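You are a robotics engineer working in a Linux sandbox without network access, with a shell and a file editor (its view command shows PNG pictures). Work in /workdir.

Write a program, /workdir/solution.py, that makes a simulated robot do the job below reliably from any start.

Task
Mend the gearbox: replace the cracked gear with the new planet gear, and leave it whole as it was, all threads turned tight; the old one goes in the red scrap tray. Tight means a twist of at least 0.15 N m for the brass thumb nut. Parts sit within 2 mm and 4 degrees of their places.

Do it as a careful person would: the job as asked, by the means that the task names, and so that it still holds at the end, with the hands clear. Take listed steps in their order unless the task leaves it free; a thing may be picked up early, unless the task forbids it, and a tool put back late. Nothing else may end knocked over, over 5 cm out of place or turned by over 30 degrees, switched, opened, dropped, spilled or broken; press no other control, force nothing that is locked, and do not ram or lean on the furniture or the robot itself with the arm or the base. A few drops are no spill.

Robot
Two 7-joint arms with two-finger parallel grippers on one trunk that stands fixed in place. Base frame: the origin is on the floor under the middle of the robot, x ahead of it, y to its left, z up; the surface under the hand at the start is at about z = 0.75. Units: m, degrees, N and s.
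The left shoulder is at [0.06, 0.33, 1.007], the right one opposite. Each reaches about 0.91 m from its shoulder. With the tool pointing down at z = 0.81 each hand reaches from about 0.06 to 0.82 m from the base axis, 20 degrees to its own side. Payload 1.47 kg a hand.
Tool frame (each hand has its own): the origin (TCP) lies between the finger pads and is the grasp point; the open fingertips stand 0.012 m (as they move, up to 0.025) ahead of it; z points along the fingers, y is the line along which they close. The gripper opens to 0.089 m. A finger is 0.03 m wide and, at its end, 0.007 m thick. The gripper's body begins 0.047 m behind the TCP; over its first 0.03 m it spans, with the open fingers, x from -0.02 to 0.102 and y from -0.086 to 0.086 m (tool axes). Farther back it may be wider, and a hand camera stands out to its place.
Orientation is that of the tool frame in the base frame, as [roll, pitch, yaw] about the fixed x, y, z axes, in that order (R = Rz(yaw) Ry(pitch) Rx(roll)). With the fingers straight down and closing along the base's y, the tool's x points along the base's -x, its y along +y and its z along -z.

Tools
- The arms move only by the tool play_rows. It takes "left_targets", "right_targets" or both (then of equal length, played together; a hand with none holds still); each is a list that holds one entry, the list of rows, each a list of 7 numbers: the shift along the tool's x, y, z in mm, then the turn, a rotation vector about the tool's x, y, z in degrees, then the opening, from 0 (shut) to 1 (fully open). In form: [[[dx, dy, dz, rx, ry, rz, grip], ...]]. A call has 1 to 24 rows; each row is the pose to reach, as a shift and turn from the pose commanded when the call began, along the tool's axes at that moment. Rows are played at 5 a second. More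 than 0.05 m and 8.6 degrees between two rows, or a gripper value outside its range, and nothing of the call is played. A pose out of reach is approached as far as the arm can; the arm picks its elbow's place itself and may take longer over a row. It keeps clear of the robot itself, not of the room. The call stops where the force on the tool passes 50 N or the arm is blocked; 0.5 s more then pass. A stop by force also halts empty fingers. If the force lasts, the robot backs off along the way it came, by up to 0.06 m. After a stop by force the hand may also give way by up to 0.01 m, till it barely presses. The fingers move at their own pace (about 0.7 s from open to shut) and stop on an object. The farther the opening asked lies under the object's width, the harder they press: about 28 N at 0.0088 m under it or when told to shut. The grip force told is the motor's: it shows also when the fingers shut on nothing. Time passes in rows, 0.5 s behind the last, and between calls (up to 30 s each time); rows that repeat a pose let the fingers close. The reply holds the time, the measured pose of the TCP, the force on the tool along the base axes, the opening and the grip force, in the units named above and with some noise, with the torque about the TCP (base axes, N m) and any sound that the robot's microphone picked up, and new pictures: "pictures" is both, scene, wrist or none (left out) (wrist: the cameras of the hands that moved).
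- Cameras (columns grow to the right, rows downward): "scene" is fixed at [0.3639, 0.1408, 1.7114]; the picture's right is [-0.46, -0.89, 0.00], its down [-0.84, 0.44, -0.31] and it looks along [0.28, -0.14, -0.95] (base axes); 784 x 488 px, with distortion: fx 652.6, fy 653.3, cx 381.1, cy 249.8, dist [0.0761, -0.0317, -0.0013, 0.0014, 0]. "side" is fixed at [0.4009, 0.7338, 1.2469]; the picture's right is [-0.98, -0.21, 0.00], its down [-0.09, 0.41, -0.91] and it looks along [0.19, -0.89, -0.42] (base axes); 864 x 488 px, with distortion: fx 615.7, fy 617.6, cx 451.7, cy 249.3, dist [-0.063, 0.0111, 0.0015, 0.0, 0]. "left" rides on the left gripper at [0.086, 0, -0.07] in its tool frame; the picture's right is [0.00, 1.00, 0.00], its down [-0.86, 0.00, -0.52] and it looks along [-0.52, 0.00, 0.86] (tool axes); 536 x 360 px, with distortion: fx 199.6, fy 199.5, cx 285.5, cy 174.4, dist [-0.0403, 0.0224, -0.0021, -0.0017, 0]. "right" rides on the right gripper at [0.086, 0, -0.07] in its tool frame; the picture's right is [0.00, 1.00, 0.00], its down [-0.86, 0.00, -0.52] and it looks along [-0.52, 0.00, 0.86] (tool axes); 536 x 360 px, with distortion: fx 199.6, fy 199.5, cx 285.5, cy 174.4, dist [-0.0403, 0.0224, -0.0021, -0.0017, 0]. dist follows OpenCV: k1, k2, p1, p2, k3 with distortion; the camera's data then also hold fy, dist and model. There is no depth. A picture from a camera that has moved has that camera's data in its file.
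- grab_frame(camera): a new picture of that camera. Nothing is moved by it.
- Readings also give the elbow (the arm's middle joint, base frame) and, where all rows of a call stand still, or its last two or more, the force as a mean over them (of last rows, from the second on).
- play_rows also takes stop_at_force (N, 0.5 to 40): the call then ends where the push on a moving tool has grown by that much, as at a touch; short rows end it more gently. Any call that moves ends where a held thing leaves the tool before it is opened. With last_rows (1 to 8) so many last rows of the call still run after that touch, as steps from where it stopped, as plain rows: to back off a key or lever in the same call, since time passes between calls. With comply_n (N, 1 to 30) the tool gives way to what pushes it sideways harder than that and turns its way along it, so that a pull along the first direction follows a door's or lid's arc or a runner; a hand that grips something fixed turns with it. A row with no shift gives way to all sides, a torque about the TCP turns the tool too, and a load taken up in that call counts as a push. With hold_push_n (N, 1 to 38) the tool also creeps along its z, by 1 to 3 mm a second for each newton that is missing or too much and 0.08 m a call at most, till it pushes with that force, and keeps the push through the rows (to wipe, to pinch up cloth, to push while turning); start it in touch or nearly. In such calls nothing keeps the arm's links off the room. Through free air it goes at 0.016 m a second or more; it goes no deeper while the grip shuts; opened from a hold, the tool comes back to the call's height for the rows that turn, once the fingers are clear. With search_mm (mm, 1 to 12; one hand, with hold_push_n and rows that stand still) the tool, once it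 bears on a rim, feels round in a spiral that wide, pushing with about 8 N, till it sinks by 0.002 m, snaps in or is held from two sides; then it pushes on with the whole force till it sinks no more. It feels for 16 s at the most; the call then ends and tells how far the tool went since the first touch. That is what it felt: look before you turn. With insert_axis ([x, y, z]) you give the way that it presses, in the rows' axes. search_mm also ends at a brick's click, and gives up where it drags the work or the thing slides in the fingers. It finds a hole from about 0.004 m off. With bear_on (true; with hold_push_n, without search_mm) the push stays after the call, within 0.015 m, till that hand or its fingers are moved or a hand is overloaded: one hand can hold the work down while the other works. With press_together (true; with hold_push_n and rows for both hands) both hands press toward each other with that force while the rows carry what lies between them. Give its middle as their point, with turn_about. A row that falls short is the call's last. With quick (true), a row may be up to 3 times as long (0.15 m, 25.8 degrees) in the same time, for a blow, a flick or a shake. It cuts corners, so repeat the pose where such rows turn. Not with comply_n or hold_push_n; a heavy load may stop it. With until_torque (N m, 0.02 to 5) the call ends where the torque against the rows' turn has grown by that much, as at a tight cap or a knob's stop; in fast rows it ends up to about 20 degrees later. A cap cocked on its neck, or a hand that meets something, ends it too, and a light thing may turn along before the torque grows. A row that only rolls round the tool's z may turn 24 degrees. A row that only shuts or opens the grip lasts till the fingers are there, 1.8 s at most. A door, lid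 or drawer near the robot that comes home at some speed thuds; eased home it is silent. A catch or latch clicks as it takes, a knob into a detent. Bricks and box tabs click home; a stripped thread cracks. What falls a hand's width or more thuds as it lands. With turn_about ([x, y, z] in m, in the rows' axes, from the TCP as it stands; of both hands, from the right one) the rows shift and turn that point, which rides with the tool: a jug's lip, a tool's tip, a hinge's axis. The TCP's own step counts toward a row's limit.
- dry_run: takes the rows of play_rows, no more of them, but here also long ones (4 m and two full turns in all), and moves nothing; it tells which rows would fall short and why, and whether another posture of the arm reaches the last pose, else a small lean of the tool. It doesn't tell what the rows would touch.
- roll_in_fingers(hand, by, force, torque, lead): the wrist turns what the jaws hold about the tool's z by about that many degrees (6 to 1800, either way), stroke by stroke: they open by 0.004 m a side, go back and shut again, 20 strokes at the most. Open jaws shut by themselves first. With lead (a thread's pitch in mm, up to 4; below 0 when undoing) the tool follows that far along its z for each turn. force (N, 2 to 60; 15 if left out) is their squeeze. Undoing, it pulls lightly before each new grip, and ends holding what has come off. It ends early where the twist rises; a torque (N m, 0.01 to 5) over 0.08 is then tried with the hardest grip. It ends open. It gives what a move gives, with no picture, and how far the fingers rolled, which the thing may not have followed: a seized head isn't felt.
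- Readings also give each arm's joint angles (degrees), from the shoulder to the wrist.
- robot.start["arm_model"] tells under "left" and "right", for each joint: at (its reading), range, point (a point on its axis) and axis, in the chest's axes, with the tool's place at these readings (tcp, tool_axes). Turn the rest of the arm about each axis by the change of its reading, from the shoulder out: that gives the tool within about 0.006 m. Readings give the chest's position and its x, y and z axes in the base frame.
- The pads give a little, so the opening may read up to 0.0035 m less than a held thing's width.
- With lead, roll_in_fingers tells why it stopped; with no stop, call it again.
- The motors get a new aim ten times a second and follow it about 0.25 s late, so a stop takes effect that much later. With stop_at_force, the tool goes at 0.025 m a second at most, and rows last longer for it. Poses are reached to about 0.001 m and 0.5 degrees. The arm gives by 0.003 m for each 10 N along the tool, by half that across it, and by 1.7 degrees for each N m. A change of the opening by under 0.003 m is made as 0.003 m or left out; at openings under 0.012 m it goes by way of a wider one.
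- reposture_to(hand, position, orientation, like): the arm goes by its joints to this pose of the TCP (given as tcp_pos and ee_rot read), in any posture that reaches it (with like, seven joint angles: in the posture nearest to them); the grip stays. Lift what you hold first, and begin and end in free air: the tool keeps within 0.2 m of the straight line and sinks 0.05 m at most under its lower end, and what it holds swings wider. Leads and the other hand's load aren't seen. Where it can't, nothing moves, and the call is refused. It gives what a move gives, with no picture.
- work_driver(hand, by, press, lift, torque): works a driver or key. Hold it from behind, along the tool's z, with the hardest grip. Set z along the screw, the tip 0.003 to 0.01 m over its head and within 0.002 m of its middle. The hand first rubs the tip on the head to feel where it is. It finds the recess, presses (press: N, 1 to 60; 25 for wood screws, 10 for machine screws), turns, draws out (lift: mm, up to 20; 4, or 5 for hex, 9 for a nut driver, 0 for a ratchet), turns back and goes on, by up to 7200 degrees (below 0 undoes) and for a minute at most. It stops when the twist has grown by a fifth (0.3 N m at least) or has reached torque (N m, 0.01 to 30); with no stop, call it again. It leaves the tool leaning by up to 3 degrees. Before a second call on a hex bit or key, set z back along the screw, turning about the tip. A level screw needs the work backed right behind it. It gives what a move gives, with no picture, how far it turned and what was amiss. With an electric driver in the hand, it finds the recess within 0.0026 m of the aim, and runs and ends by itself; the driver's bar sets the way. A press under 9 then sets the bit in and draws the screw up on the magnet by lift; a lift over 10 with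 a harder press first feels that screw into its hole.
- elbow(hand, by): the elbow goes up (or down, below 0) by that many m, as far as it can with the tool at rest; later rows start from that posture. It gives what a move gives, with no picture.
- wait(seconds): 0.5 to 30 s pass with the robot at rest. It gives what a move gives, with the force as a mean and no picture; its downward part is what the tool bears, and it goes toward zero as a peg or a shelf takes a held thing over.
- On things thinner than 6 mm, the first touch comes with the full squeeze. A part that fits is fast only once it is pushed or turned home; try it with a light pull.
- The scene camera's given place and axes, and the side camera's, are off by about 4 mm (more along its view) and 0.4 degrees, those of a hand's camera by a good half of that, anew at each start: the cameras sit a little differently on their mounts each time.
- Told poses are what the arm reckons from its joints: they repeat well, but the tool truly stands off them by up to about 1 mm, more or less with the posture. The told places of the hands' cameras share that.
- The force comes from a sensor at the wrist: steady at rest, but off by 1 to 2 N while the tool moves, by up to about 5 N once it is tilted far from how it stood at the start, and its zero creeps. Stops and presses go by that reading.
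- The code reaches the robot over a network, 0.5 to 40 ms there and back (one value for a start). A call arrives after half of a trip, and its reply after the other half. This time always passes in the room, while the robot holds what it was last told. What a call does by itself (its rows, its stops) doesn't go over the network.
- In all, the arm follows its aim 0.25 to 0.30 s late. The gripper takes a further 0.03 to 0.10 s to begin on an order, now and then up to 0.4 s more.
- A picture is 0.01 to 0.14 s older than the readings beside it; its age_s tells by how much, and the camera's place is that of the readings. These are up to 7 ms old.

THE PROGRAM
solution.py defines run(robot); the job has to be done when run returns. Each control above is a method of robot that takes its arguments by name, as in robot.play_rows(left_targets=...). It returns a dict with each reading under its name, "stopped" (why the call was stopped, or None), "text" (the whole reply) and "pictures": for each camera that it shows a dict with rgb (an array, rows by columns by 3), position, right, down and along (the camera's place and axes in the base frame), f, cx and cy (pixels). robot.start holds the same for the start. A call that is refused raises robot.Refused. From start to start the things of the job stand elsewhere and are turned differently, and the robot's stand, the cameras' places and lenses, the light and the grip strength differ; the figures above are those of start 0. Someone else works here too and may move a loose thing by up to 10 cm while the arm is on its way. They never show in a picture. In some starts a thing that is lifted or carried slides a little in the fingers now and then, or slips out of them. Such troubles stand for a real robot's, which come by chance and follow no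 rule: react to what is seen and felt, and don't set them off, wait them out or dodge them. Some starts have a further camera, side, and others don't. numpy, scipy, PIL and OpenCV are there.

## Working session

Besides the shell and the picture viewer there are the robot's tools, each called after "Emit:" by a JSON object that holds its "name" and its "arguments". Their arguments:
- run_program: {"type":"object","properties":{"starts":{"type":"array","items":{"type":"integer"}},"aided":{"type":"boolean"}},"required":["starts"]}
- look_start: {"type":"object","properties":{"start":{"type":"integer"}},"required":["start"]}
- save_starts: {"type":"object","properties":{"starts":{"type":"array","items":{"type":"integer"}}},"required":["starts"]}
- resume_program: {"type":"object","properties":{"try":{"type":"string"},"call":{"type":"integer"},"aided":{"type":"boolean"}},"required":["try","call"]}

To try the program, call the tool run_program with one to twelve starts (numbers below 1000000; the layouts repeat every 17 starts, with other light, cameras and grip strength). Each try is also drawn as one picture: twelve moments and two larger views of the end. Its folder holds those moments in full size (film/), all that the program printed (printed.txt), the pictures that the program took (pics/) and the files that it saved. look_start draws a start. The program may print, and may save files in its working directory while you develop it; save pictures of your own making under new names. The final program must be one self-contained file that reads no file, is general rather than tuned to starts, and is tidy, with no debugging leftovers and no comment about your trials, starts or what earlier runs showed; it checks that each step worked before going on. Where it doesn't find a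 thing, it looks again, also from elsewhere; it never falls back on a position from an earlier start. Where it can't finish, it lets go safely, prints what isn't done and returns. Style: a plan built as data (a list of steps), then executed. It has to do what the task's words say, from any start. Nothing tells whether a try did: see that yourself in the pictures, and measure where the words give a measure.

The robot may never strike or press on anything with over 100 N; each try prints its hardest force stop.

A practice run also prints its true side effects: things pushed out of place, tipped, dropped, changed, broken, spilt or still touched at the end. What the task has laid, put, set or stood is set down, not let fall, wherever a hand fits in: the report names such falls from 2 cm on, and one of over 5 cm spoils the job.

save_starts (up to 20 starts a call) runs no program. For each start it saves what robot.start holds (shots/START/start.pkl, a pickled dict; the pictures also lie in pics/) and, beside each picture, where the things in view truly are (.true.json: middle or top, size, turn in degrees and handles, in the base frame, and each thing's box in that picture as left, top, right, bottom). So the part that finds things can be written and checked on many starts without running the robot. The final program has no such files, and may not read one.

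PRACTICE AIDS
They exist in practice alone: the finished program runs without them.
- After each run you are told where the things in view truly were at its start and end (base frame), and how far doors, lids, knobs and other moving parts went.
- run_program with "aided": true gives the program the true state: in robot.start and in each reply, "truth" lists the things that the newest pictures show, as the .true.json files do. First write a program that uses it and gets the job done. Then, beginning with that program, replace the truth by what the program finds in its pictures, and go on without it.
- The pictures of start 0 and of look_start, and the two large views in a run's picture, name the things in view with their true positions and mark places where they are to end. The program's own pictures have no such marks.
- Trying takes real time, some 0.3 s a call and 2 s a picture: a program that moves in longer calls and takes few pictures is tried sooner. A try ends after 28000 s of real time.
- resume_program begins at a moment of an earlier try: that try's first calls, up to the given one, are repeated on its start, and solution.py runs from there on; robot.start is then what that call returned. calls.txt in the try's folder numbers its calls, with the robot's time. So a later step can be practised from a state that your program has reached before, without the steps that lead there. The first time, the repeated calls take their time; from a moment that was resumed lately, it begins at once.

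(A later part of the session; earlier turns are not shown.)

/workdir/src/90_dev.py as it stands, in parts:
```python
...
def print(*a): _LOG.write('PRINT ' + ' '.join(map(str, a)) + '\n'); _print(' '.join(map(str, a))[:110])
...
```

View /workdir/v/a.png

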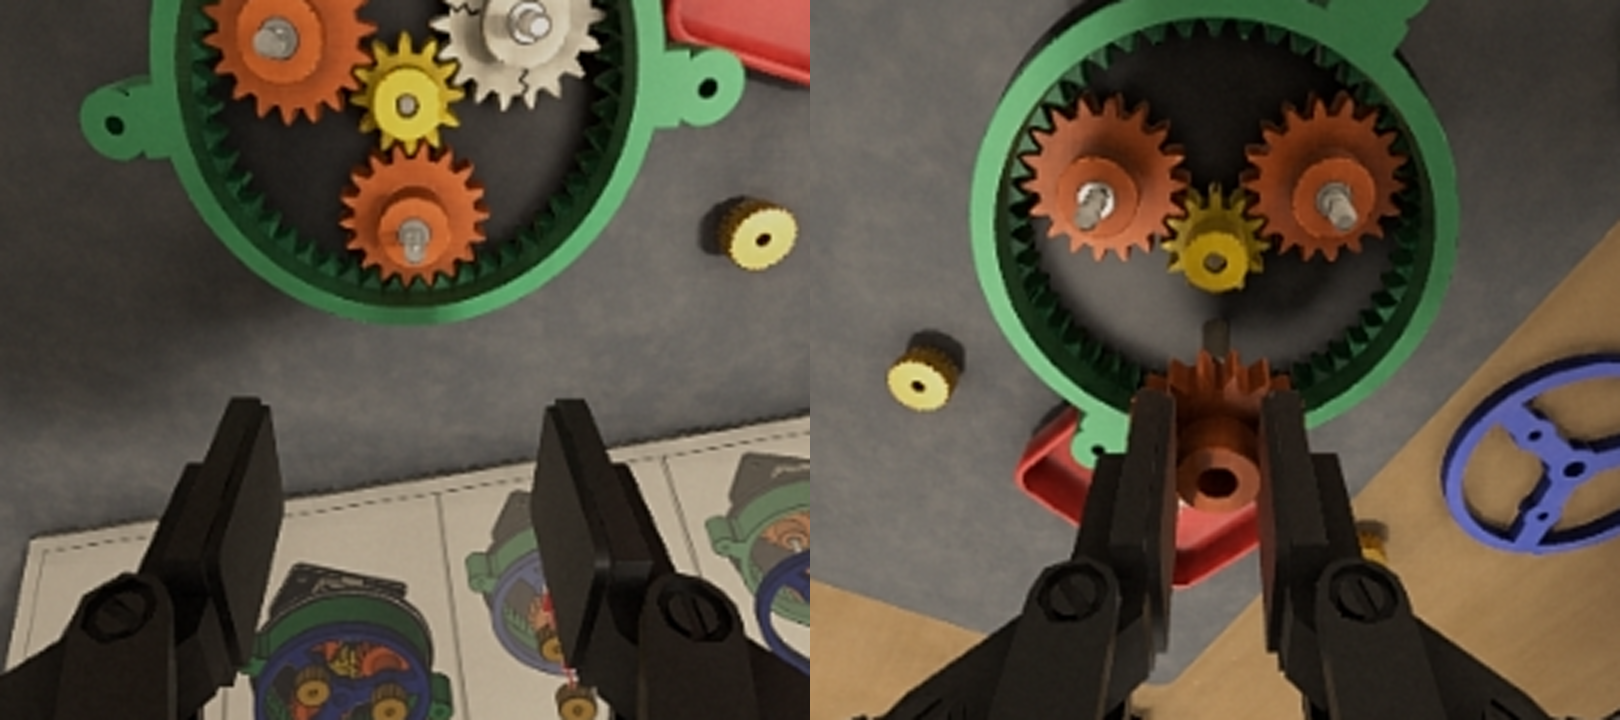

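```bash
cd /workdir; cp solution.py v/solution_021.py; cat build.py; cat src/90_dev.py; cat > solution.py <<'E'
import numpy as np
def show(tag,r):
    print(tag,np.round(np.array(r['left_tcp_pos'])*1000,1),r['left_ee_rot'],r['left_force'],r['left_torque'],r['stopped'] and r['stopped'][:30])
def truth(robot):
    r=robot.grab_frame(camera='left')
    for t in r['truth']:
        if any(k in str(t.get('name')) for k in ('ring','sun','planet')): print({k:v for k,v in t.items() if k not in('box','size','handles')})
def run(robot):
    show('start',robot.start); truth(robot)
    for i in range(7):
        r=robot.play_rows(left_targets=[[[0,0,0.75,0,0,0,0],[0,0,1.5,0,0,0,0],[0,0,1.5,0,0,0,0],[0,0,1.5,0,0,0,0]]]); show(i,r)
        if r['left_force'][2]>9: break
    truth(robot)
E
```

```text
#!/usr/bin/env python3
"""build.py final | build.py dev [last=N] [from=runs/X:step] [extra=file]"""
import sys,glob,re
src=''.join(open(f).read() for f in sorted(glob.glob('/workdir/src/[0-8]*.py')))
if sys.argv[1]=='dev':
    o=dict(a.split('=') for a in sys.argv[2:]); first,state,call=0,None,0
    if 'from' in o:
        d,first=o['from'].split(':'); first=int(first); state=open(f'{d}/state{first}.txt').read()
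        call=int(re.search(rf'STEP {first} .* after call (\d+)',open(d+'/log.txt').read()).group(1)); print('resume',d,'call',call)
    src+=f"\nFIRST,LAST,CALL0,STATE={first},{o.get('last')},{call},{state!r}\n"
    src+="TRACE_FUNCS='calibrate on_thread study_grasp present twist_home settle_gear fit_pose survey best_pinch take_stray retrieve'\nTRACE_SHOP='free_spot look_closely locate take set_down'\n"
    if 'extra' in o: src+=open(o['extra']).read()
    src+=open('/workdir/src/90_dev.py').read()
compile(src,'solution.py','exec'); open('/workdir/solution.py','w').write(src); print(len(src.splitlines()),'lines')

# ======== development harness (not part of the final program)
import pickle as _pk, base64 as _b64, traceback as _tb, time as _time, io as _io
_LOG = open('log.txt', 'w', buffering=1)
def _r(v):
    if isinstance(v, np.ndarray): return np.array2string(v * (1000 if v.shape == (3,) else 1), precision=1, suppress_small=True, max_line_width=300, threshold=12)
    if isinstance(v, (float, np.floating)): return f'{v:.4g}'
    if isinstance(v, (list, tuple)): return '(' + ','.join(_r(x) for x in v[:6]) + ')'
    if isinstance(v, (Part, Arm)): return v.name.replace('the ', '')
    if isinstance(v, Rotation): return 'axis' + np.array2string(v.apply(UP), precision=2)
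    if isinstance(v, View): return f"pic{v.picture.get('_n')}"
    if isinstance(v, Workshop) or callable(v): return ''
    return str(v)[:80]
class _Proxy:
    def __init__(s, robot): s._robot, s.n, s.start, s.Refused, s.truth, s.t, s.elb = robot, 0, robot.start, robot.Refused, {}, 0, 0
    def __getattr__(s, name):
        def call(**k):
            o = getattr(s._robot, name)(**k); s.n += 1; s.t = o.get('time', s.t)
            h = k.get('hand') or ('left' if 'left_targets' in k else 'right')
            line = f"    #{s.n} t{s.t:.0f} {name[:4]} "
            if h + '_tcp_pos' in o:
                rows = k.get(h + '_targets', [[[]]])[0]
                line += f"{h[0]} n{len(rows)} {np.round(rows[-1], 1).tolist()} -> {np.round(np.array(o[h + '_tcp_pos']) * 1000, 1).tolist()} {o[h + '_ee_rot']} F{o[h + '_force']} T{o[h + '_torque'][2]} w{o[h + '_gripper_width'] * 1000:.1f} j{[round(x) for x in o[h + '_joint angles']]}"
                s.elb = min(s.elb, o['right_elbow'][1])
            line += ' ' + ' '.join(f'{a}={b}' for a, b in k.items() if a not in ('left_targets', 'right_targets', 'position', 'orientation', 'like', 'hand'))
            extra = ' | '.join(l for l in o['text'].split('\n') if l and not l.startswith(('left_', 'right_', 'chest', 'time', 'left j', 'right j', 'truth', 'picture', 'Picture')))
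            _LOG.write(line + (' || ' + extra[:330] if extra else '') + '\n')
            for c, P in (o.get('pictures') or {}).items():
                P['_n'] = s.n
                _pk.dump({'pic': {**P, 'rgb': cv2.imencode('.png', P['rgb'])[1]}, 'last': {a: b for a, b in o.items() if a not in ('pictures', 'arm_model')}}, open(f'p{s.n}.pkl', 'wb'))
                if o.get('truth'): _LOG.write('      truth ' + '; '.join(f"{t['name'][:7]} {[round(1000 * x) for x in t['centre']]} {t['yaw']:.0f}/{t['tilt']:.0f}" for t in o['truth'] if 'centre' in t and t['name'].split()[-1] in ('gear', 'nut', 'cover', 'tray')) + '\n')
            return o
        return call
def _trace(owner, name):
    f = owner[name] if isinstance(owner, dict) else owner.__dict__[name]
    def g(*a, **k):
        t = _time.process_time()
        try: out = f(*a, **k)
        except Exception as e:
            _LOG.write(f"  {name}({','.join(_r(x) for x in a)}) !! {e!r}\n"); raise
        _LOG.write(f"  {name}({','.join(_r(x) for x in a)}) = {_r(out)} [{_time.process_time() - t:.1f}s]\n")
        return out
    owner.__setitem__(name, g) if isinstance(owner, dict) else setattr(owner, name, g)
for _o, _names in [(globals(), TRACE_FUNCS), (Workshop, TRACE_SHOP)] + [(c, 'measure measure_held hints teeth') for c in (Part, Nut, Gear, Cover, Tray)]:
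    for _n in _names.split():
        if _n in (_o if isinstance(_o, dict) else _o.__dict__): _trace(_o, _n)
def _dump(shop):
    ids = {id(x): ('part', i) for i, x in enumerate(shop.parts)}; ids.update({id(x): ('arm', i) for i, x in enumerate(shop.arms)})
    def enc(v):
        if id(v) in ids: return {'@': ids[id(v)]}
        if isinstance(v, dict): return {'D': [(enc(a), enc(b)) for a, b in v.items()]}
        if isinstance(v, list): return [enc(x) for x in v]
        return v
    keep = lambda o: {k: enc(v) for k, v in vars(o).items() if k not in ('robot', 'readings', 'grid') and not isinstance(v, View)}
    return [keep(o) for o in (shop, *shop.arms, *shop.parts)]
def _restore(shop, state):
    objs = [shop, *shop.arms, *shop.parts]; T = {'part': list(shop.parts), 'arm': list(shop.arms)}
    def dec(v):
        if isinstance(v, dict): return T[v['@'][0]][v['@'][1]] if '@' in v else {dec(a): dec(b) for a, b in v['D']}
        return [dec(x) for x in v] if isinstance(v, list) else v
    for o, d in zip(objs, state): vars(o).update({k: dec(v) for k, v in d.items() if k != 'paint'})
    t = np.arange(-160, 161) * 0.002
    shop.grid = shop.centre + np.stack([*np.meshgrid(t, t), np.zeros((321, 321))], -1)
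_attempt, _run, _make_plan, _step = attempt, run, make_plan, [0]
def make_plan(swapped=False): return _make_plan(True) if swapped else _make_plan()[FIRST:LAST]
def attempt(shop, step, arguments):
    import zlib
    i = FIRST + _step[0]; _step[0] += 1
    if STATE and i == FIRST: _restore(shop, _pk.loads(zlib.decompress(_b64.b64decode(STATE))))
    _LOG.write(f'STEP {i} {step.__name__}{arguments} after call {shop.robot.n} t{shop.robot.t:.0f}\n')
    open(f'state{i}.txt', 'w').write(_b64.b64encode(zlib.compress(_pk.dumps(_dump(shop)))).decode())
    return _attempt(shop, globals().get('dev_' + step.__name__, step), arguments)
_print = print
def print(*a): _LOG.write('PRINT ' + ' '.join(map(str, a)) + '\n'); _print(' '.join(map(str, a))[:110])
def run(robot):
    p = _Proxy(robot); p.n = CALL0
    try: _run(p)
    except Exception: _LOG.write(_tb.format_exc()); _print(_tb.format_exc()[-300:])
    _print(f't={p.t:.0f} calls={p.n} right elbow min {p.elb}')
```

Emit:
{"name": "resume_program", "arguments": {"try": "021_start30", "call": 247, "aided": true}}

```text
start 30: the program ran to its end; ended at 422 s after 9 calls; force stops 0; side effects: gb planet is still touched; picture: runs/022_start30/film.png
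truly, at the start (base frame, m): sun gear middle [0.586, -0.02, 0.811], turned -90.0 degrees; planet gear middle [0.616, -0.02, 0.811], turned 10.0 degrees; planet gear middle [0.426, -0.091, 0.76], turned 101.0 degrees; planet gear middle [0.571, -0.046, 0.811], turned -110.0 degrees; ring gear middle [0.586, -0.02, 0.811], turned -90.0 degrees; gearbox cover middle [0.586, -0.02, 0.826], turned -90.0 degrees; brass thumb nut middle [0.616, -0.02, 0.837], turned -90.0 degrees; brass thumb nut middle [0.571, 0.006, 0.837], turned -90.0 degrees; brass thumb nut middle [0.571, -0.046, 0.837], turned -90.0 degrees; cracked gear middle [0.571, 0.006, 0.811], turned 130.0 degrees; scrap top [0.543, 0.101, 0.756], turned -17.0 degrees; red scrap tray middle [0.543, 0.101, 0.763], turned -17.0 degrees; nozzle case middle [0.471, 0.315, 0.773], turned -90.0 degrees; glue stick middle [0.561, 0.315, 0.793], turned -90.0 degrees; grease pot middle [0.471, 0.395, 0.771], turned -90.0 degrees; cleaner bottle middle [0.561, 0.395, 0.8], turned -90.0 degrees
truly, at the end (base frame, m): sun gear middle [0.586, -0.02, 0.811], turned -90.0 degrees; planet gear middle [0.616, -0.02, 0.811], turned 10.0 degrees; planet gear middle [0.571, 0.007, 0.811], turned 110.0 degrees; planet gear middle [0.571, -0.046, 0.811], turned -110.0 degrees; ring gear middle [0.586, -0.02, 0.811], turned -90.0 degrees; gearbox cover middle [0.387, 0.01, 0.754], turned -100.0 degrees; brass thumb nut middle [0.646, 0.1, 0.759], turned -89.0 degrees; brass thumb nut middle [0.436, 0.1, 0.757], turned -64.0 degrees; brass thumb nut middle [0.485, -0.12, 0.759], turned -77.0 degrees; cracked gear middle [0.544, 0.1, 0.766], turned -95.0 degrees; scrap top [0.543, 0.101, 0.756], turned -17.0 degrees; red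 scrap tray middle [0.543, 0.101, 0.763], turned -17.0 degrees; gearbox leaflet middle [0.855, -0.002, 0.885], turned -81.0 degrees; glue stick middle [0.561, 0.315, 0.793], turned -90.0 degrees; nozzle case middle [0.471, 0.315, 0.773], turned -90.0 degrees; cleaner bottle middle [0.561, 0.395, 0.8], turned -90.0 degrees
start [572.7   4.6 847.7] [179.9, 0.0, -59.3] [0.0, -0.2, -0.7] [-0.01, -0.01, 0.0] None
{'name': 'sun gear', 'centre': [0.586, -0.02, 0.811], 'yaw': -90.0, 'tilt': 0, 'foot_top_z': [0.801, 0.821]}
{'name': 'planet gear', 'centre': [0.616, -0.02, 0.811], 'yaw': 10.0, 'tilt': 0, 'foot_top_z': [0.801, 0.821]}
{'name': 'planet gear', 'centre': [0.571, 0.007, 0.821], 'yaw': 110.0, 'tilt': 0, 'foot_top_z': [0.81, 0.831]}
{'name': 'planet gear', 'centre': [0.571, -0.046, 0.811], 'yaw': -110.0, 'tilt': 0, 'foot_top_z': [0.801, 0.821]}
{'name': 'ring gear', 'centre': [0.586, -0.02, 0.811], 'yaw': -90.0, 'tilt': 0, 'foot_top_z': [0.801, 0.821]}
0 [572.6   4.6 845.7] [-180.0, -0.1, -59.3] [1.4, -1.9, -0.6] [-0.06, -0.07, 0.0] None
1 [572.7   4.8 844.6] [179.9, 0.0, -59.3] [0.3, -0.4, -1.0] [-0.03, -0.03, 0.01] None
2 [572.9   4.8 843.2] [-180.0, -0.1, -59.3] [1.5, -1.8, -0.6] [-0.08, -0.06, 0.0] None
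3 [572.7   4.7 840.9] [179.9, 0.0, -59.3] [0.0, -0.3, -0.8] [-0.01, -0.03, 0.01] None
4 [572.8   4.7 839.8] [179.9, 0.0, -59.3] [-0.1, 0.2, -0.9] [-0.05, -0.05, 0.0] None
5 [572.8   4.6 838.6] [179.9, 0.0, -59.3] [-0.1, 0.2, -1.0] [-0.05, -0.04, 0.01] None
6 [572.7   4.7 838.2] [-180.0, 0.0, -59.3] [1.3, -1.9, 1.0] [-0.02, -0.05, 0.01] None
{'name': 'sun gear', 'centre': [0.586, -0.02, 0.811], 'yaw': -90.0, 'tilt': 0, 'foot_top_z': [0.801, 0.821]}
{'name': 'planet gear', 'centre': [0.616, -0.02, 0.811], 'yaw': 10.0, 'tilt': 0, 'foot_top_z': [0.801, 0.821]}
{'name': 'planet gear', 'centre': [0.571, 0.007, 0.811], 'yaw': 110.0, 'tilt': 0, 'foot_top_z': [0.801, 0.822]}
{'name': 'planet gear', 'centre': [0.571, -0.046, 0.811], 'yaw': -110.0, 'tilt': 0, 'foot_top_z': [0.801, 0.821]}
{'name': 'ring gear', 'centre': [0.586, -0.02, 0.811], 'yaw': -90.0, 'tilt': 0, 'foot_top_z': [0.801, 0.821]}
```

```bash
cd /workdir; cat src/50_bench.py src/56_retrieve.py; n=$(grep -n "PRINT stopped" runs/021_start38/log.txt | cut -d: -f1); sed -n "$((n-32)),$((n))p" runs/021_start38/log.txt | grep -v truth | cut -c1-330
```

```text
# ---------------------------------------------------------------- the bench and what stands on it

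Grip = namedtuple("Grip", "cost arm tip yaw lean")
LEANS = (0, 5, 10, 15)


class Workshop:
    """Both arms and all that is known about the gearbox, the loose parts and the room around them."""
    MAP_HALF, MAP_STEP = 0.32, 0.002

    def __init__(self, robot):
        self.robot = robot
        readings = dict(robot.start)
        self.arms = [Arm(robot, name, readings) for name in ("left", "right")]
        self.main = self.arms[0]
        self.centre = None          # on the bench, under the middle of the gearbox
        self.turn = self.ears = 0.0
        self.gap = None             # number of the pin whose gear is cracked
        self.nuts = [Nut(f"the {which} nut", BRASS) for which in ("first", "second", "third")]
        self.cover, self.tray = Cover("the cover", BLUE), Tray("the scrap tray", RED)
        self.new_gear, self.old_gear = Gear("the new gear", ORANGE), Gear("the cracked gear", PALE)
        self.parts = [self.cover, *self.nuts, self.tray, self.new_gear, self.old_gear]
        self.grid = self.bare = self.clutter = None
        self.kept = {}              # bench places set aside for parts

    def stud(self, number, height):
        return studs_of(self.centre + UP * height, self.turn)[number]

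    @property
    def ceiling(self):
        """Height at which the fingertips, and what they hold, pass over everything."""
        return self.centre[2] + NUT_TOP + 0.02

    def use(self, arm):
        for other in self.arms:
            if other is not arm:
                other.park()
        return arm

    def fixed_view(self):
        return View(self.robot.grab_frame(camera="scene")["pictures"]["scene"])

    # room for the hand

    def bodies(self, but, step):
        """The paint and the surface points of the gearbox's pieces, and of all parts but one."""
        pins = [(STUD_CIRCLE, self.turn + 120 * k) for k in range(3)]
        planets = [pin for k, pin in enumerate(pins) if k != self.gap]
        pieces = {
            None: [Drum(MOTOR_RADIUS, 0, PLATE_LOW), Drum(PLATE_RADIUS, PLATE_LOW, PLATE_TOP),
                   *[Drum(r, PLATE_TOP, top, 0, *pin) for pin in pins for r, top in ((PIN_RADIUS, PIN_TOP), (STUD_RADIUS, STUD_TOP))]],
            GREEN: [Drum(RING_RADIUS, PLATE_TOP, RING_TOP, RING_WALL), Drum(RING_WALL, PLATE_TOP, PLATE_TOP + TEETH_HEIGHT, RING_TEETH),
                    *[Drum(EAR_RADIUS, PLATE_TOP, RING_TOP, 0, EAR_CIRCLE, self.ears + side) for side in (0, 180)]],
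            BRASS: [Drum(SUN_RADIUS, PLATE_TOP, PLATE_TOP + TEETH_HEIGHT), Drum(SUN_HUB, PLATE_TOP, RING_TOP)],
            ORANGE: [Drum(d.radius, PLATE_TOP + d.low, PLATE_TOP + d.high, 0, *pin) for pin in planets for d in Gear.drums],
        }
        return ([(paint, self.centre + surface(tuple(drums), step)) for paint, drums in pieces.items()]
                + [(p.paint, p.points(step)) for p in self.parts if p.place is not None and p is not but])

    def obstacles(self, but=None, step=0.004):
        return np.vstack([points for _, points in self.bodies(but, step)])

    def hidden(self, eye, points):
        """Which points the gearbox hides from a camera at `eye`."""
        behind = False
        for height in np.linspace(PLATE_TOP - 0.008, COVER_TOP, 4):
            share = (eye[2] - self.centre[2] - height) / (eye[2] - points[..., 2:])
            behind |= np.linalg.norm((eye + share * (points - eye) - self.centre)[..., :2], axis=-1) < PLATE_RADIUS + 0.004
        return behind

    def pose_cost(self, arm, tip, yaw, lean, opening, obstacles, wanted=0.012):
        """How awkward a pose down among the parts is; infinite if the hand cannot take it."""
        if not (arm.reaches(tip, yaw, lean) and arm.reaches(tip + UP * 0.025, yaw, lean)):
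            return np.inf
        gap = hand_gaps(obstacles, tip, yaw, lean, opening).min()
        if gap <= wanted / 12:
            return np.inf
        near = self.grid[::4, ::4][self.clutter[::4, ::4]]
        near = near[np.linalg.norm((near - tip)[:, :2], axis=1) < 0.14 + abs(lean) / 250]
        heights = (0.03, 0.1, 0.2) if abs(lean) > 17 else (0.1,)
        crowded = sum((hand_gaps(near + UP * z, tip, yaw, lean, opening) < 0.01).sum() for z in heights)
        return 2000 * max(wanted - gap, 0) + 0.5 * crowded

    def opening(self, arm, part):
        return part.opening + part.slack * (arm is not self.main)

    def best_grip(self, arm, part, lean):
        """The cheapest way for this arm to get down to a part with this lean, or None."""
        obstacles, grips = self.obstacles(but=part), []
        for yaw, tip, cost in part.grips():
            cost += lean + self.pose_cost(arm, tip + UP * part.ledge, yaw, lean, self.opening(arm, part), obstacles)
            cost += abs(arm.swing(tip, yaw) - (arm.swing(arm.tip, arm.yaw) if arm.held else part.swing)) / 50
            cost += 4 * self.hidden(at(tip - 0.066 * unit(yaw), self.ceiling + 0.095), tip - 0.02 * unit(yaw))
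            grips.append(Grip(cost, arm, tip, yaw, lean))
        return min((grip for grip in grips if grip.cost < np.inf), key=lambda grip: grip.cost, default=None)

    def any_grip(self, part):
        """A level grip of the main hand if there is one, else the cheapest of all, or None."""
        others = (self.best_grip(arm, part, lean) for arm in self.arms for lean in LEANS)
        return self.best_grip(self.main, part, 0) or min(
            filter(None, others), key=lambda grip: grip.cost + 10 * (grip.arm is not self.main), default=None)

    def free_spot(self, part, near, suits):
        """A bare place for the part, close to `near`, of which `suits` approves; None if there is none."""
        room = cv2.distanceTransform(self.bare.astype(np.uint8), cv2.DIST_L2, 5) * self.MAP_STEP
        spots = self.grid[::5, ::5][room[::5, ::5] > part.radius + 0.006]
        others = [(p.place, p.radius) for p in self.parts if p is not part and p.place is not None and not p.fitted]
        others += [(place, p.radius) for p, place in self.kept.items() if p is not part] + [(self.centre, PLATE_RADIUS + 0.015)]
        for margin in (0.03, 0.015):
            for spot in sorted(spots, key=lambda s: apart(s, near)):
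                if all(apart(spot, place) > radius + part.radius + margin for place, radius in others) and suits(spot):
                    return spot
        return None

    def easy(self, arm, part, spot):
        """Whether the arm has room to spare for taking the part up from that spot."""
        yaw = arm.yaw_at(spot, 30)
        tip = spot + UP * part.ledge + part.grip_circle * unit(yaw)
        return (arm.reaches(at(tip + 0.02 * unit(yaw), self.ceiling), yaw)
                and self.pose_cost(arm, tip, yaw, 0, part.opening, self.obstacles(but=part)) < 1)

    def put_cost(self, arm, spot, yaw, obstacles):
        """How awkward it is to put the part in the hand down; one that cannot be righted at once needs room for more turns."""
        lean = arm.held.put_lean(arm.upright, arm.leans)
        leans = {lean, *arm.leans} if arm is self.main and lean != arm.upright else {lean}
        opening = max(arm.held.opening, (arm.span + 0.01) / arm.STROKE)
        return sum(self.pose_cost(arm, arm.tip_over(spot, yaw, lean), yaw, lean, opening, obstacles) for lean in leans)

    # looking

    def overviews(self, arm):
        """Pictures of the bench from high up, from one side of the gearbox after another."""
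        for ahead, across in [(0.03, 0.0), (-0.1, -0.11), (-0.22, 0.0), (-0.1, 0.11), (0.03, 0.16), (0.0, -0.2)]:
            under = self.centre + [ahead, across * arm.side, 0.22]
            yaw = arm.yaw_at(under, 30)
            self.use(arm).opening = 1.0
            arm.travel(under + 0.086 * unit(yaw), yaw)
            yield arm.look()

    def map_bench(self, views):
        """Find the bare bench: the wide patches without edges that reach the robot's side of the gearbox."""
        seen = self.bare = False
        for view in views:
            plan = view.plan(self.centre, self.MAP_HALF, self.MAP_STEP)
            clear = plan.seen & view.clear(plan.points) & ~self.hidden(view.place, plan.points)
            light = np.log(cv2.GaussianBlur(plan.rgb, (0, 0), 1.0) + 15)
            smooth = clear & (morph(light, cv2.MORPH_GRADIENT, 1, cv2.MORPH_RECT).max(-1) < 0.11)
            _, labels, stats, _ = cv2.connectedComponentsWithStats(smooth.astype(np.uint8), connectivity=4)
            wide = (stats[:, cv2.CC_STAT_AREA] > 0.008 / self.MAP_STEP ** 2) & (stats[:, cv2.CC_STAT_LEFT] < 0.6 * len(labels))
            self.grid, self.bare, seen = plan.points, self.bare | (smooth & wide[labels]), seen | clear
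        self.clutter = morph((seen & ~self.bare).astype(np.uint8), cv2.MORPH_OPEN, 4, cv2.MORPH_RECT) > 0

    def beyond(self, place, radius):
        """The part of the bench's map outside a circle."""
        return np.linalg.norm((self.grid - place)[..., :2], axis=-1) > radius

    def before_clutter(self, eye, points):
        """Which points a camera at `eye` sees against things that are no part of the job."""
        share = (eye[2] - self.centre[2]) / (eye[2] - points[..., 2:]).clip(0.001)
        cells = ((eye + share * (points - eye) - self.grid[0, 0]) / self.MAP_STEP).clip(0, len(self.grid) - 1).astype(int)
        return self.clutter[cells[..., 1], cells[..., 0]]

    def hints(self, part, view):
        """Places on the bench where a picture may show the part, other than those of the nuts and gears that are known."""
        others = [p for p in (*self.nuts, self.new_gear, self.old_gear) if p is not part and part is not self.tray]
        taken = [p.place for p in others if p.place is not None]
        return [hint for hint in part.hints(view, self.centre, 0.35)
                if np.linalg.norm((self.grid[self.bare] - hint)[:, :2], axis=1).min() < 0.06
                and not self.hidden(view.place, hint + UP * part.height) and all(apart(hint, p) > 0.015 for p in taken)]

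    def look_closely(self, part, guess):
        """Measure a part near a guess, with the hand that would take it. Returns the picture and whether it was there."""
        known, part.place = part.place, at(guess, self.centre[2])
        nearest = min(self.arms, key=lambda arm: apart(arm.shoulder, guess))
        _, arm, tip, yaw, lean = self.any_grip(part) or Grip(0, nearest, part.place, nearest.yaw_at(guess, 30), 0)
        guess, part.place = part.place, known
        self.use(arm).opening = max(part.opening, 0.4)
        for ahead in (0.02, -0.03):
            arm.travel(at(tip + ahead * unit(yaw), self.ceiling), yaw, lean)
            view = arm.look()
            found = part.measure(view, guess, 0.018)
            if found:
                part.place, part.turn = found
                break
        return view, found is not None

    def locate(self, part):
        """Find a loose part afresh: where it was last, else wherever a wider picture hints at it. Returns a close picture."""
        last, tried = part.place, []
        first, found = self.look_closely(part, last)
        if found:
            return first

        def pictures():
            yield first
            yield from islice(self.overviews(self.main), 6 if part is self.tray else 2)

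        for view in pictures():
            for hint in sorted(self.hints(part, view), key=lambda h: apart(h, last)):
                if apart(hint, last) < 0.14 and all(apart(hint, other) > 0.015 for other in tried):
                    tried.append(hint)
                    close, found = self.look_closely(part, hint)
                    if found:
                        return close
        part.astray = part is not self.tray
        raise Again(f"{part.name} is not where it was")

    # handling parts on the bench

    def passing_height(self, arm):
        """Height of the fingertips at which the part in the hand just clears the gearbox."""
        hanging = max(np.linalg.norm(arm.shape[:, ::2], axis=1).max(), 0.015) if arm.held.astray else max(arm.offset[2], 0.004)
        return self.obstacles(but=arm.held)[:, 2].max() + 0.008 + hanging

    def take(self, part, grip):
        """Take a part off the bench: feel for what lies beside the grip, and shut the fingers just above that."""
        _, arm, tip, yaw, lean = grip
        ledge = tip + UP * (part.ledge + 0.015 * np.sin(np.radians(lean)))
        self.use(arm).opening = self.opening(arm, part)
        arm.travel(at(ledge, self.ceiling), yaw, lean)
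        arm.lower(ledge + UP * 0.005, yaw, lean)
        if arm.touch(ledge - UP * 0.006, yaw, lean):
            part.place = at(part.place, arm.lowest - part.ledge)
            ledge = at(ledge, arm.tip[2])
        arm.move(ledge + UP * part.clearance, yaw, lean)
        arm.seize(part)

    def set_down(self, arm, spot):
        """Put the part in the hand down, as upright as can be, with a yaw that leaves the hand room and needs little roll."""
        part, lean = arm.held, arm.held.put_lean(arm.upright, arm.leans)
        obstacles, swing = self.obstacles(but=part), arm.swing(arm.tip, arm.yaw)
        costs = {yaw: self.put_cost(arm, spot, yaw, obstacles) for yaw in range(0, 360, 5)}
        yaw = min(costs, key=lambda yaw: costs[yaw] + abs(arm.swing(spot, yaw) - swing) / 30)
        if costs[yaw] == np.inf:
            raise Again(f"the {arm.name} hand has no room to put {part.name} down")
        tip = arm.tip_over(spot, yaw, lean)
        arm.travel(at(tip, self.passing_height(arm)), yaw, lean)
        if costs[yaw] < 8 and not part.astray:
            arm.move(tip + UP * 0.03, yaw, lean)
        try:
            arm.lower(tip + UP * (0.025 if part.astray else 0.008), yaw, lean)
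        except Again:
            self.bare &= self.beyond(spot, 0.02)
            raise
        if not arm.touch(tip - UP * 0.008, yaw, lean):
            raise Again(f"{part.name} met nothing to stand on")
        arm.release()
        arm.rise(self.ceiling)

    def put_aside(self, arm, takers=()):
        """Put the part in the hand on a free place nearby, from which the main arm and `takers` can take it."""
        part, obstacles = arm.held, self.obstacles(but=arm.held)

        def suits(spot):
            yaws = (arm.yaw_at(spot, swing) for swing in (30, 180, 135, 225, 90, 270))
            return (all(self.easy(taker, part, spot) for taker in (self.main, *takers))
                    and any(self.put_cost(arm, spot, yaw, obstacles) < 3 for yaw in yaws))

        way_out = self.centre + 0.08 * unit(heading(arm.tip - self.centre)) + [-0.05, 0, 0]
        spot = self.free_spot(part, self.kept.get(part, way_out), suits)
        if spot is None:
            raise Halt(f"there is no room to put {part.name} down")
        self.set_down(arm, spot)

    def fetch(self, part):
        """Get a loose part into the main hand, held level; what lies too far off is first brought nearer."""
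        if part.astray:
            raise (Trapped if part.covered else Halt)(f"no hand can get at {part.name}")
        for _ in range(3):
            self.locate(part)
            grip = self.any_grip(part)
            if grip is None:
                part.astray = True
                break
            self.take(part, grip)
            if grip.arm is self.main and grip.lean == 0:
                return
            self.put_aside(grip.arm)
        raise Again(f"{part.name} is hard to get at")

# ---------------------------------------------------------------- picking it up again

Pinch = namedtuple("Pinch", "cost arm tip yaw lean width")


def pinches(shop, arm, part):
    """All ways for the pads to meet a piece of a fallen part, priced by the hold and by how far they can right it."""
    shifts = np.array([(x, 0, depth) for x in (0, -5, 5, -9, 9, -12, 12, -14, 14) for depth in (-2, 0, 2, 5, 8, 12)]) / 1000
    for drum in part.handles():
        line = part.posed(drum.off * unit(drum.heading) + np.outer(np.linspace(drum.low, drum.high, 11), UP))
        for yaw in heading(part.axis) + np.arange(0, 360, 10):
            skew, tipped = abs(part.axis @ unit(yaw + 90)), part.tipped(yaw)
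            width = 2 * drum.radius * np.sqrt(1 - skew ** 2) + skew * (drum.high - drum.low)
            for lean in range(arm.leans[0], arm.leans[1] + 1, 5) if skew < 0.75 else []:
                axes, put = pointing_down(yaw, lean).as_matrix(), part.put_lean(lean + tipped, arm.leans)
                x, _, z = np.moveaxis((line - line[5]) @ axes - shifts[:, None], -1, 0)
                hold = ((abs(x) < 0.0147) & (z < -0.0005)).mean(1) * (drum.high - drum.low)
                corner = shifts[:, 2] * np.cos(np.radians(put)) + (0.015 + np.sign(put) * shifts[:, 0]) * abs(np.sin(np.radians(put)))
                left, tried = abs(lean + tipped - put), sum(np.sum(axes * other) > 2.9 for other in part.missed)
                cost = (0.1 / hold.clip(0.001) + 700 * abs(shifts[:, 0]) + 1500 * (corner - drum.radius).clip(0)
                        + 150 * skew ** 2 + 50 * drum.off + 0.1 * (abs(lean) + abs(put)) + 0.8 * left + 20 * (left > 92)
                        + 25 * tried + 60 * (arm is not shop.main))
                tips = line[5] + shifts @ axes.T
                above = tips[:, 2] - 0.015 * abs(np.sin(np.radians(lean))) > shop.centre[2] + 0.001
                for k in np.flatnonzero(above & (hold > 0.003)):
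                    yield Pinch(cost[k], arm, tips[k], yaw, lean, width)


def best_pinch(shop, part):
    """The best pinch for which the hand has room, with the width to which it opens; None if there is none."""
    own, best, least = part.points(0.002), None, np.inf
    obstacles, close = shop.obstacles(but=part), shop.obstacles(but=part, step=0.0015)
    close = close[np.linalg.norm(close - own.mean(0), axis=1) < part.radius + 0.03]
    for cost, arm, tip, yaw, lean, width in sorted((p for arm in shop.arms for p in pinches(shop, arm, part)), key=lambda p: p.cost):
        if cost > least:
            break
        pose, tight = (tip, yaw, lean), (width + 0.002) / arm.STROKE
        for every in (101, 11, 1):
            room = hand_gaps(close[::every], *pose, tight).min(initial=0.013)
            total = cost + 2000 * (0.013 - room) + 0.04 / (room + 0.001) if room else np.inf
            if total >= least:
                break
        else:
            opening, back = tight + room / arm.STROKE, pointing_down(yaw, lean).apply(-UP)
            beside = own[(abs((own - tip) @ unit(yaw + 90)) > width / 2 + 0.003) | ((own - tip) @ back > 0.045)]
            if arm.reaches(*pose) and hand_gaps(beside, *pose, opening).min(initial=1) > 0.0015:
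                way = [tip, *(tip + 0.04 * back + UP * height for height in (0, 0.025, 0.05))]
                costs = [shop.pose_cost(arm, point, yaw, lean, opening, obstacles, wanted=0) for point in way]
                if total + max(costs) < least:
                    best, least = Pinch(cost, arm, tip, yaw, lean, opening * arm.STROKE), total + max(costs)
    return best


def take_stray(shop, part, pinch):
    """Go in along the fingers, shut them, and draw the part out: upward from the gearbox, backward from the bench."""
    _, arm, tip, yaw, lean, width = pinch
    back = pointing_down(yaw, lean).apply(-UP)
    shop.use(arm).opening = width / arm.STROKE
    arm.travel(at(tip + 0.04 * back, shop.ceiling + 0.02), yaw, lean)
    arm.lower(tip + 0.04 * back, yaw, lean)
    arm.move(tip + 0.008 * back, yaw, lean, step=0.01, stop_at_force=4)
    if arm.touch(tip, yaw, lean, force=3):
        arm.move(arm.tip + 0.001 * back, yaw, lean)
    arm.seize(part, 0.004, width - 0.001)
    if arm.move(arm.tip + 0.04 * (UP if tip[2] > shop.centre[2] + PLATE_TOP else back), yaw, lean, step=0.005, stop_at_force=12):
        arm.release()
        raise Again(f"{part.name} sticks")


def settle_gear(shop, gear):
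    """Feel how far a gear has slid down its pin; one that has not reached the plate is taken out again."""
    arm, (tip, yaw) = shop.use(shop.main), hub_grip(shop, gear)
    arm.opening = PIN_OPENING
    arm.travel(at(tip, shop.ceiling), yaw)
    if not arm.touch(tip - UP * 0.008, yaw):
        raise Again(f"{gear.name} is not on its pin")
    height = arm.lowest - TEETH_HEIGHT - gear.seat[2]
    arm.rise(shop.ceiling)
    if height < 0.002:
        gear.stand(gear.seat, fitted=True)
    else:
        gear.lay(gear.seat + UP * height, Rotation.identity())
        lift_out(shop, gear, tip + UP * height, yaw)
        shop.put_aside(arm)


def retrieve(shop, part):
    """See to a fallen part till it stands upright on the bench or is where it belongs; one out of reach stays astray."""
    for _ in range(10):
        if not find_stray(shop, part):
            part.covered = shop.cover.fitted
            if part.covered:
                return
            raise Halt(f"{part.name} is nowhere to be seen")
        upright = part.axis[2] > 0.94
        in_tray = shop.tray.place is not None and shop.tray.inside(part.points().mean(0))
        if isinstance(part, Gear) and part.on_pin():
            settle_gear(shop, part)
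        elif upright and part.seat is not None and apart(part.place, part.seat) < 0.003 and -0.008 < (part.place - part.seat)[2] < 0.0035:
            part.stand(part.seat, fitted=True)
        elif in_tray and part is shop.old_gear:
            part.stand(part.place)
        elif upright and part.place[2] < shop.centre[2] + 0.0035 and not in_tray and shop.any_grip(part):
            part.stand(at(part.place, shop.centre[2]))
        else:
            pinch = best_pinch(shop, part)
            if pinch is None:
                part.covered = shop.cover.fitted
                return
            part.missed.append(pointing_down(pinch.yaw, pinch.lean).as_matrix())
            take_stray(shop, part, pinch)
            shop.put_aside(pinch.arm)
            part.missed.pop()
        if not part.astray:
            return
        clear_hands(shop)
    raise Halt(f"{part.name} does not stay upright")
  survey(,[477.2 -87.7 765.8]) = (pic489,pic492,pic495,pic499) [0.2s]
  fit_pose(,third nut,(pic489,pic492,pic495,pic499),[475.2 -77.7 760.1]) = (0.98,[477.6 -87.2 761.6],axis[-0.06  1.    0.02]) [2.0s]
  fit_pose(,third nut,(pic489,pic492,pic495,pic499),[491.2 -77.7 768.1]) = (0.9318,[477.3 -87.4 761.4],axis[-0.02  1.    0.03]) [2.1s]
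  fit_pose(,third nut,(pic489,pic492,pic495,pic499),[ 495.2 -241.7  760.1]) = (-0.05246,[ 504.5 -246.1  761.9],axis[-0.96  0.29 -0.02]) [2.2s]
  fit_pose(,third nut,(pic489,pic492,pic495,pic499),[ 495.2 -221.7  760.1]) = (-0.0225,[ 503.4 -246.3  757.2],axis[-0.79 -0.32  0.53]) [2.1s]
  fit_pose(,third nut,(pic489,pic492,pic495,pic499),[477.2 -79.7 761.7]) = (0.963,[477.  -87.4 761.4],axis[-0.04  1.    0.02]) [2.1s]
  best_pinch(,third nut) = (27.69,left,[476.6 -78.2 759.8],272.3,25,0.0378) [0.1s]
    #500 t894 play l n1 [0.3, 0.2, -10.0, 0.0, 0.1, -0.1, 0.4] -> [486.4, -53.9, 909.8] [180.0, -0.1, 75.1] F[-0.6, -0.2, 0.1] T0.0 w38.1 j[45, 23, -3, 97, 1, 61, 116] 
    #501 t895 play l n3 [-10.2, -8.3, -0.1, 0.0, -0.1, -17.2, 0.4] -> [476.3, -61.5, 909.7] [179.9, 0.0, 92.3] F[-0.6, -0.1, -0.6] T0.01 w38.1 j[48, 22, -5, 97, 2, 60, 134] 
    #502 t896 play l n4 [10.6, -0.1, 2.3, 0.0, -25.0, -0.0, 0.4] -> [475.1, -51.0, 908.4] [179.8, 25.2, 92.0] F[-0.5, 0.2, -0.7] T0.03 w38.1 j[37, 12, 1, 118, 32, 38, 106] 
    #503 t901 play l n9 [37.8, 0.0, 80.8, 0.0, 0.0, -0.0, 0.4] -> [475.7, -51.1, 818.6] [179.8, 25.1, 92.0] F[-0.1, -0.1, -0.7] T0.01 w38.1 j[35, 22, 5, 120, 40, 27, 97] stop_at_force=6
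    #504 t903 play l n4 [0.0, -0.0, 32.0, 0.0, 0.0, -0.0, 0.4] -> [475.6, -64.4, 789.5] [179.8, 25.1, 92.0] F[-0.3, 0.0, -0.6] T0.03 w38.1 j[35, 27, 6, 118, 42, 24, 95] stop_at_force=4
    #505 t905 play l n8 [0.0, 0.1, 8.0, 0.0, 0.0, -0.0, 0.4] -> [476.1, -68.1, 781.8] [179.9, 25.1, 92.0] F[-0.2, 0.0, -0.7] T0.02 w38.1 j[35, 28, 6, 117, 42, 23, 95] stop_at_force=3
    #506 t906 play l n1 [0.0, 0.0, 0.0, 0.0, 0.0, 0.0, 0.0] -> [476.2, -68.1, 782.0] [179.9, 25.1, 92.5] F[-0.5, 0.1, -0.4] T0.05 w23.1 j[35, 28, 6, 117, 42, 22, 95] 
    #507 t908 play l n9 [-0.2, 0.1, -39.6, 0.0, 0.0, -0.0, 0.0] -> [475.5, -50.9, 818.4] [179.8, 25.0, 92.5] F[-0.3, 0.1, -0.9] T0.01 w23.1 j[35, 22, 4, 120, 40, 27, 97] stop_at_force=12
  take_stray(,third nut,(27.69,left,[476.6 -78.2 759.8],272.3,25,0.0378)) = None [0.0s]
  free_spot(,third nut,[508.8 -39.9 752.1],) = [466.3 -29.8 752.1] [0.2s]
    #508 t910 play l n3 [-30.5, 0.1, -66.1, -0.0, 0.0, -0.1, 0.0] -> [475.4, -50.6, 890.8] [179.9, 25.0, 92.5] F[-0.1, -0.1, -0.9] T0.01 w23.1 j[36, 14, 2, 119, 33, 35, 105] 
    #509 t911 play l n4 [-10.2, -0.1, 2.5, 0.0, 25.0, 0.0, 0.0] -> [476.7, -61.6, 892.6] [-180.0, -0.1, 92.5] F[-0.6, -0.1, -0.7] T0.0 w23.1 j[48, 24, -5, 99, 2, 58, 134] 
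    #510 t913 play l n4 [33.8, -7.3, -0.4, -0.0, -0.0, 27.5, 0.0] -> [467.5, -28.0, 894.2] [-179.9, 0.0, 65.1] F[0.0, -0.3, -0.3] T0.0 w23.1 j[43, 18, -2, 106, 1, 56, 106] 
    #511 t915 play l n9 [-21.6, -0.0, 12.6, -0.0, 60.0, 0.0, 0.0] -> [458.5, -47.5, 881.3] [179.7, -60.1, 65.4] F[-0.5, 0.4, -0.2] T-0.09 w23.1 j[70, 50, -11, 72, -38, 98, 133] 
    #512 t919 play l n8 [-67.9, -0.1, 39.2, -0.0, -0.0, 0.0, 0.0] -> [458.1, -47.6, 802.7] [179.8, -60.0, 65.3] F[-0.5, 0.4, 0.1] T-0.08 w23.1 j[69, 57, -11, 71, -36, 93, 137] stop_at_force=6
    #513 t923 play l n17 [-14.3, 0.1, 8.2, 0.1, -0.0, -0.1, 0.0] -> [458.0, -47.5, 785.8] [179.8, -60.0, 65.3] F[-0.4, 0.2, 0.0] T-0.06 w23.1 j[69, 59, -11, 71, -36, 92, 138] stop_at_force=2.5
    #514 t926 play l n17 [-14.2, -0.0, 8.3, -0.1, -0.0, 0.1, 0.0] -> [458.2, -47.9, 775.8] [179.8, -60.0, 65.3] F[-0.2, 0.1, 0.6] T-0.02 w23.1 j[69, 60, -11, 70, -36, 91, 138] stop_at_force=2.5 || stopped in row 14 (left hand): the force on the tool changed by as much as was asked; the commanded pose now lies on the row's line, 
    #515 t927 play l n1 [0.0, 0.0, 0.0, 0.0, 0.0, 0.0, 0.4] -> [458.2, -47.9, 775.8] [179.8, -60.0, 65.3] F[-0.3, 0.0, 0.1] T-0.04 w35.2 j[69, 60, -11, 70, -36, 91, 138] 
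    #516 t929 play l n4 [88.2, 0.3, -50.9, 0.2, 0.0, -0.0, 0.4] -> [458.4, -47.3, 877.5] [-179.3, -59.9, 64.5] F[-0.6, 0.3, 0.4] T-0.1 w35.2 j[70, 50, -12, 72, -37, 98, 132] 
  set_down(,left,[466.3 -29.8 752.1]) = None [0.1s]
    #517 t930 play l n4 [92.9, -0.5, -53.0, -0.7, -0.1, 0.3, 0.4] -> [458.9, -47.0, 954.6] [-179.6, -59.8, 64.1] F[-0.7, 0.4, 0.6] T-0.11 w35.2 j[71, 44, -13, 70, -39, 103, 127]  || left hand out of reach, approached as far as the arm can: row 3 (row 3: the arm would meet the other arm; short by 0.003 m and 0.0 degrees)
    #518 t931 play l n8 [21.6, -0.1, 12.4, -0.4, -59.8, 0.2, 0.4] -> [459.1, -47.2, 954.3] [-179.6, -59.9, 64.2] F[-0.7, 0.5, 0.6] T-0.12 w35.2 j[71, 44, -13, 70, -39, 103, 127]  || left hand out of reach, approached as far as the arm can: row 1 (row 1: the arm would meet the other arm; short by 0.003 m and 7.0 degrees)
    #519 t934 play l n11 [0.0, 0.0, -0.0, 0.0, 0.0, 240.4, 0.4] -> [458.2, -47.2, 954.1] [123.7, 24.9, 170.1] F[-0.8, 0.3, 0.7] T-0.11 w35.2 j[53, 45, 17, 68, -55, 112, -107] 
  retrieve(,third nut) !! Refused('row 1 steps farther than a row can; nothing moved')
PRINT stopped: row 1 steps farther than a row can; nothing moved; not done: screw on nut 3 and tighten it, look the work over, stand back
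```

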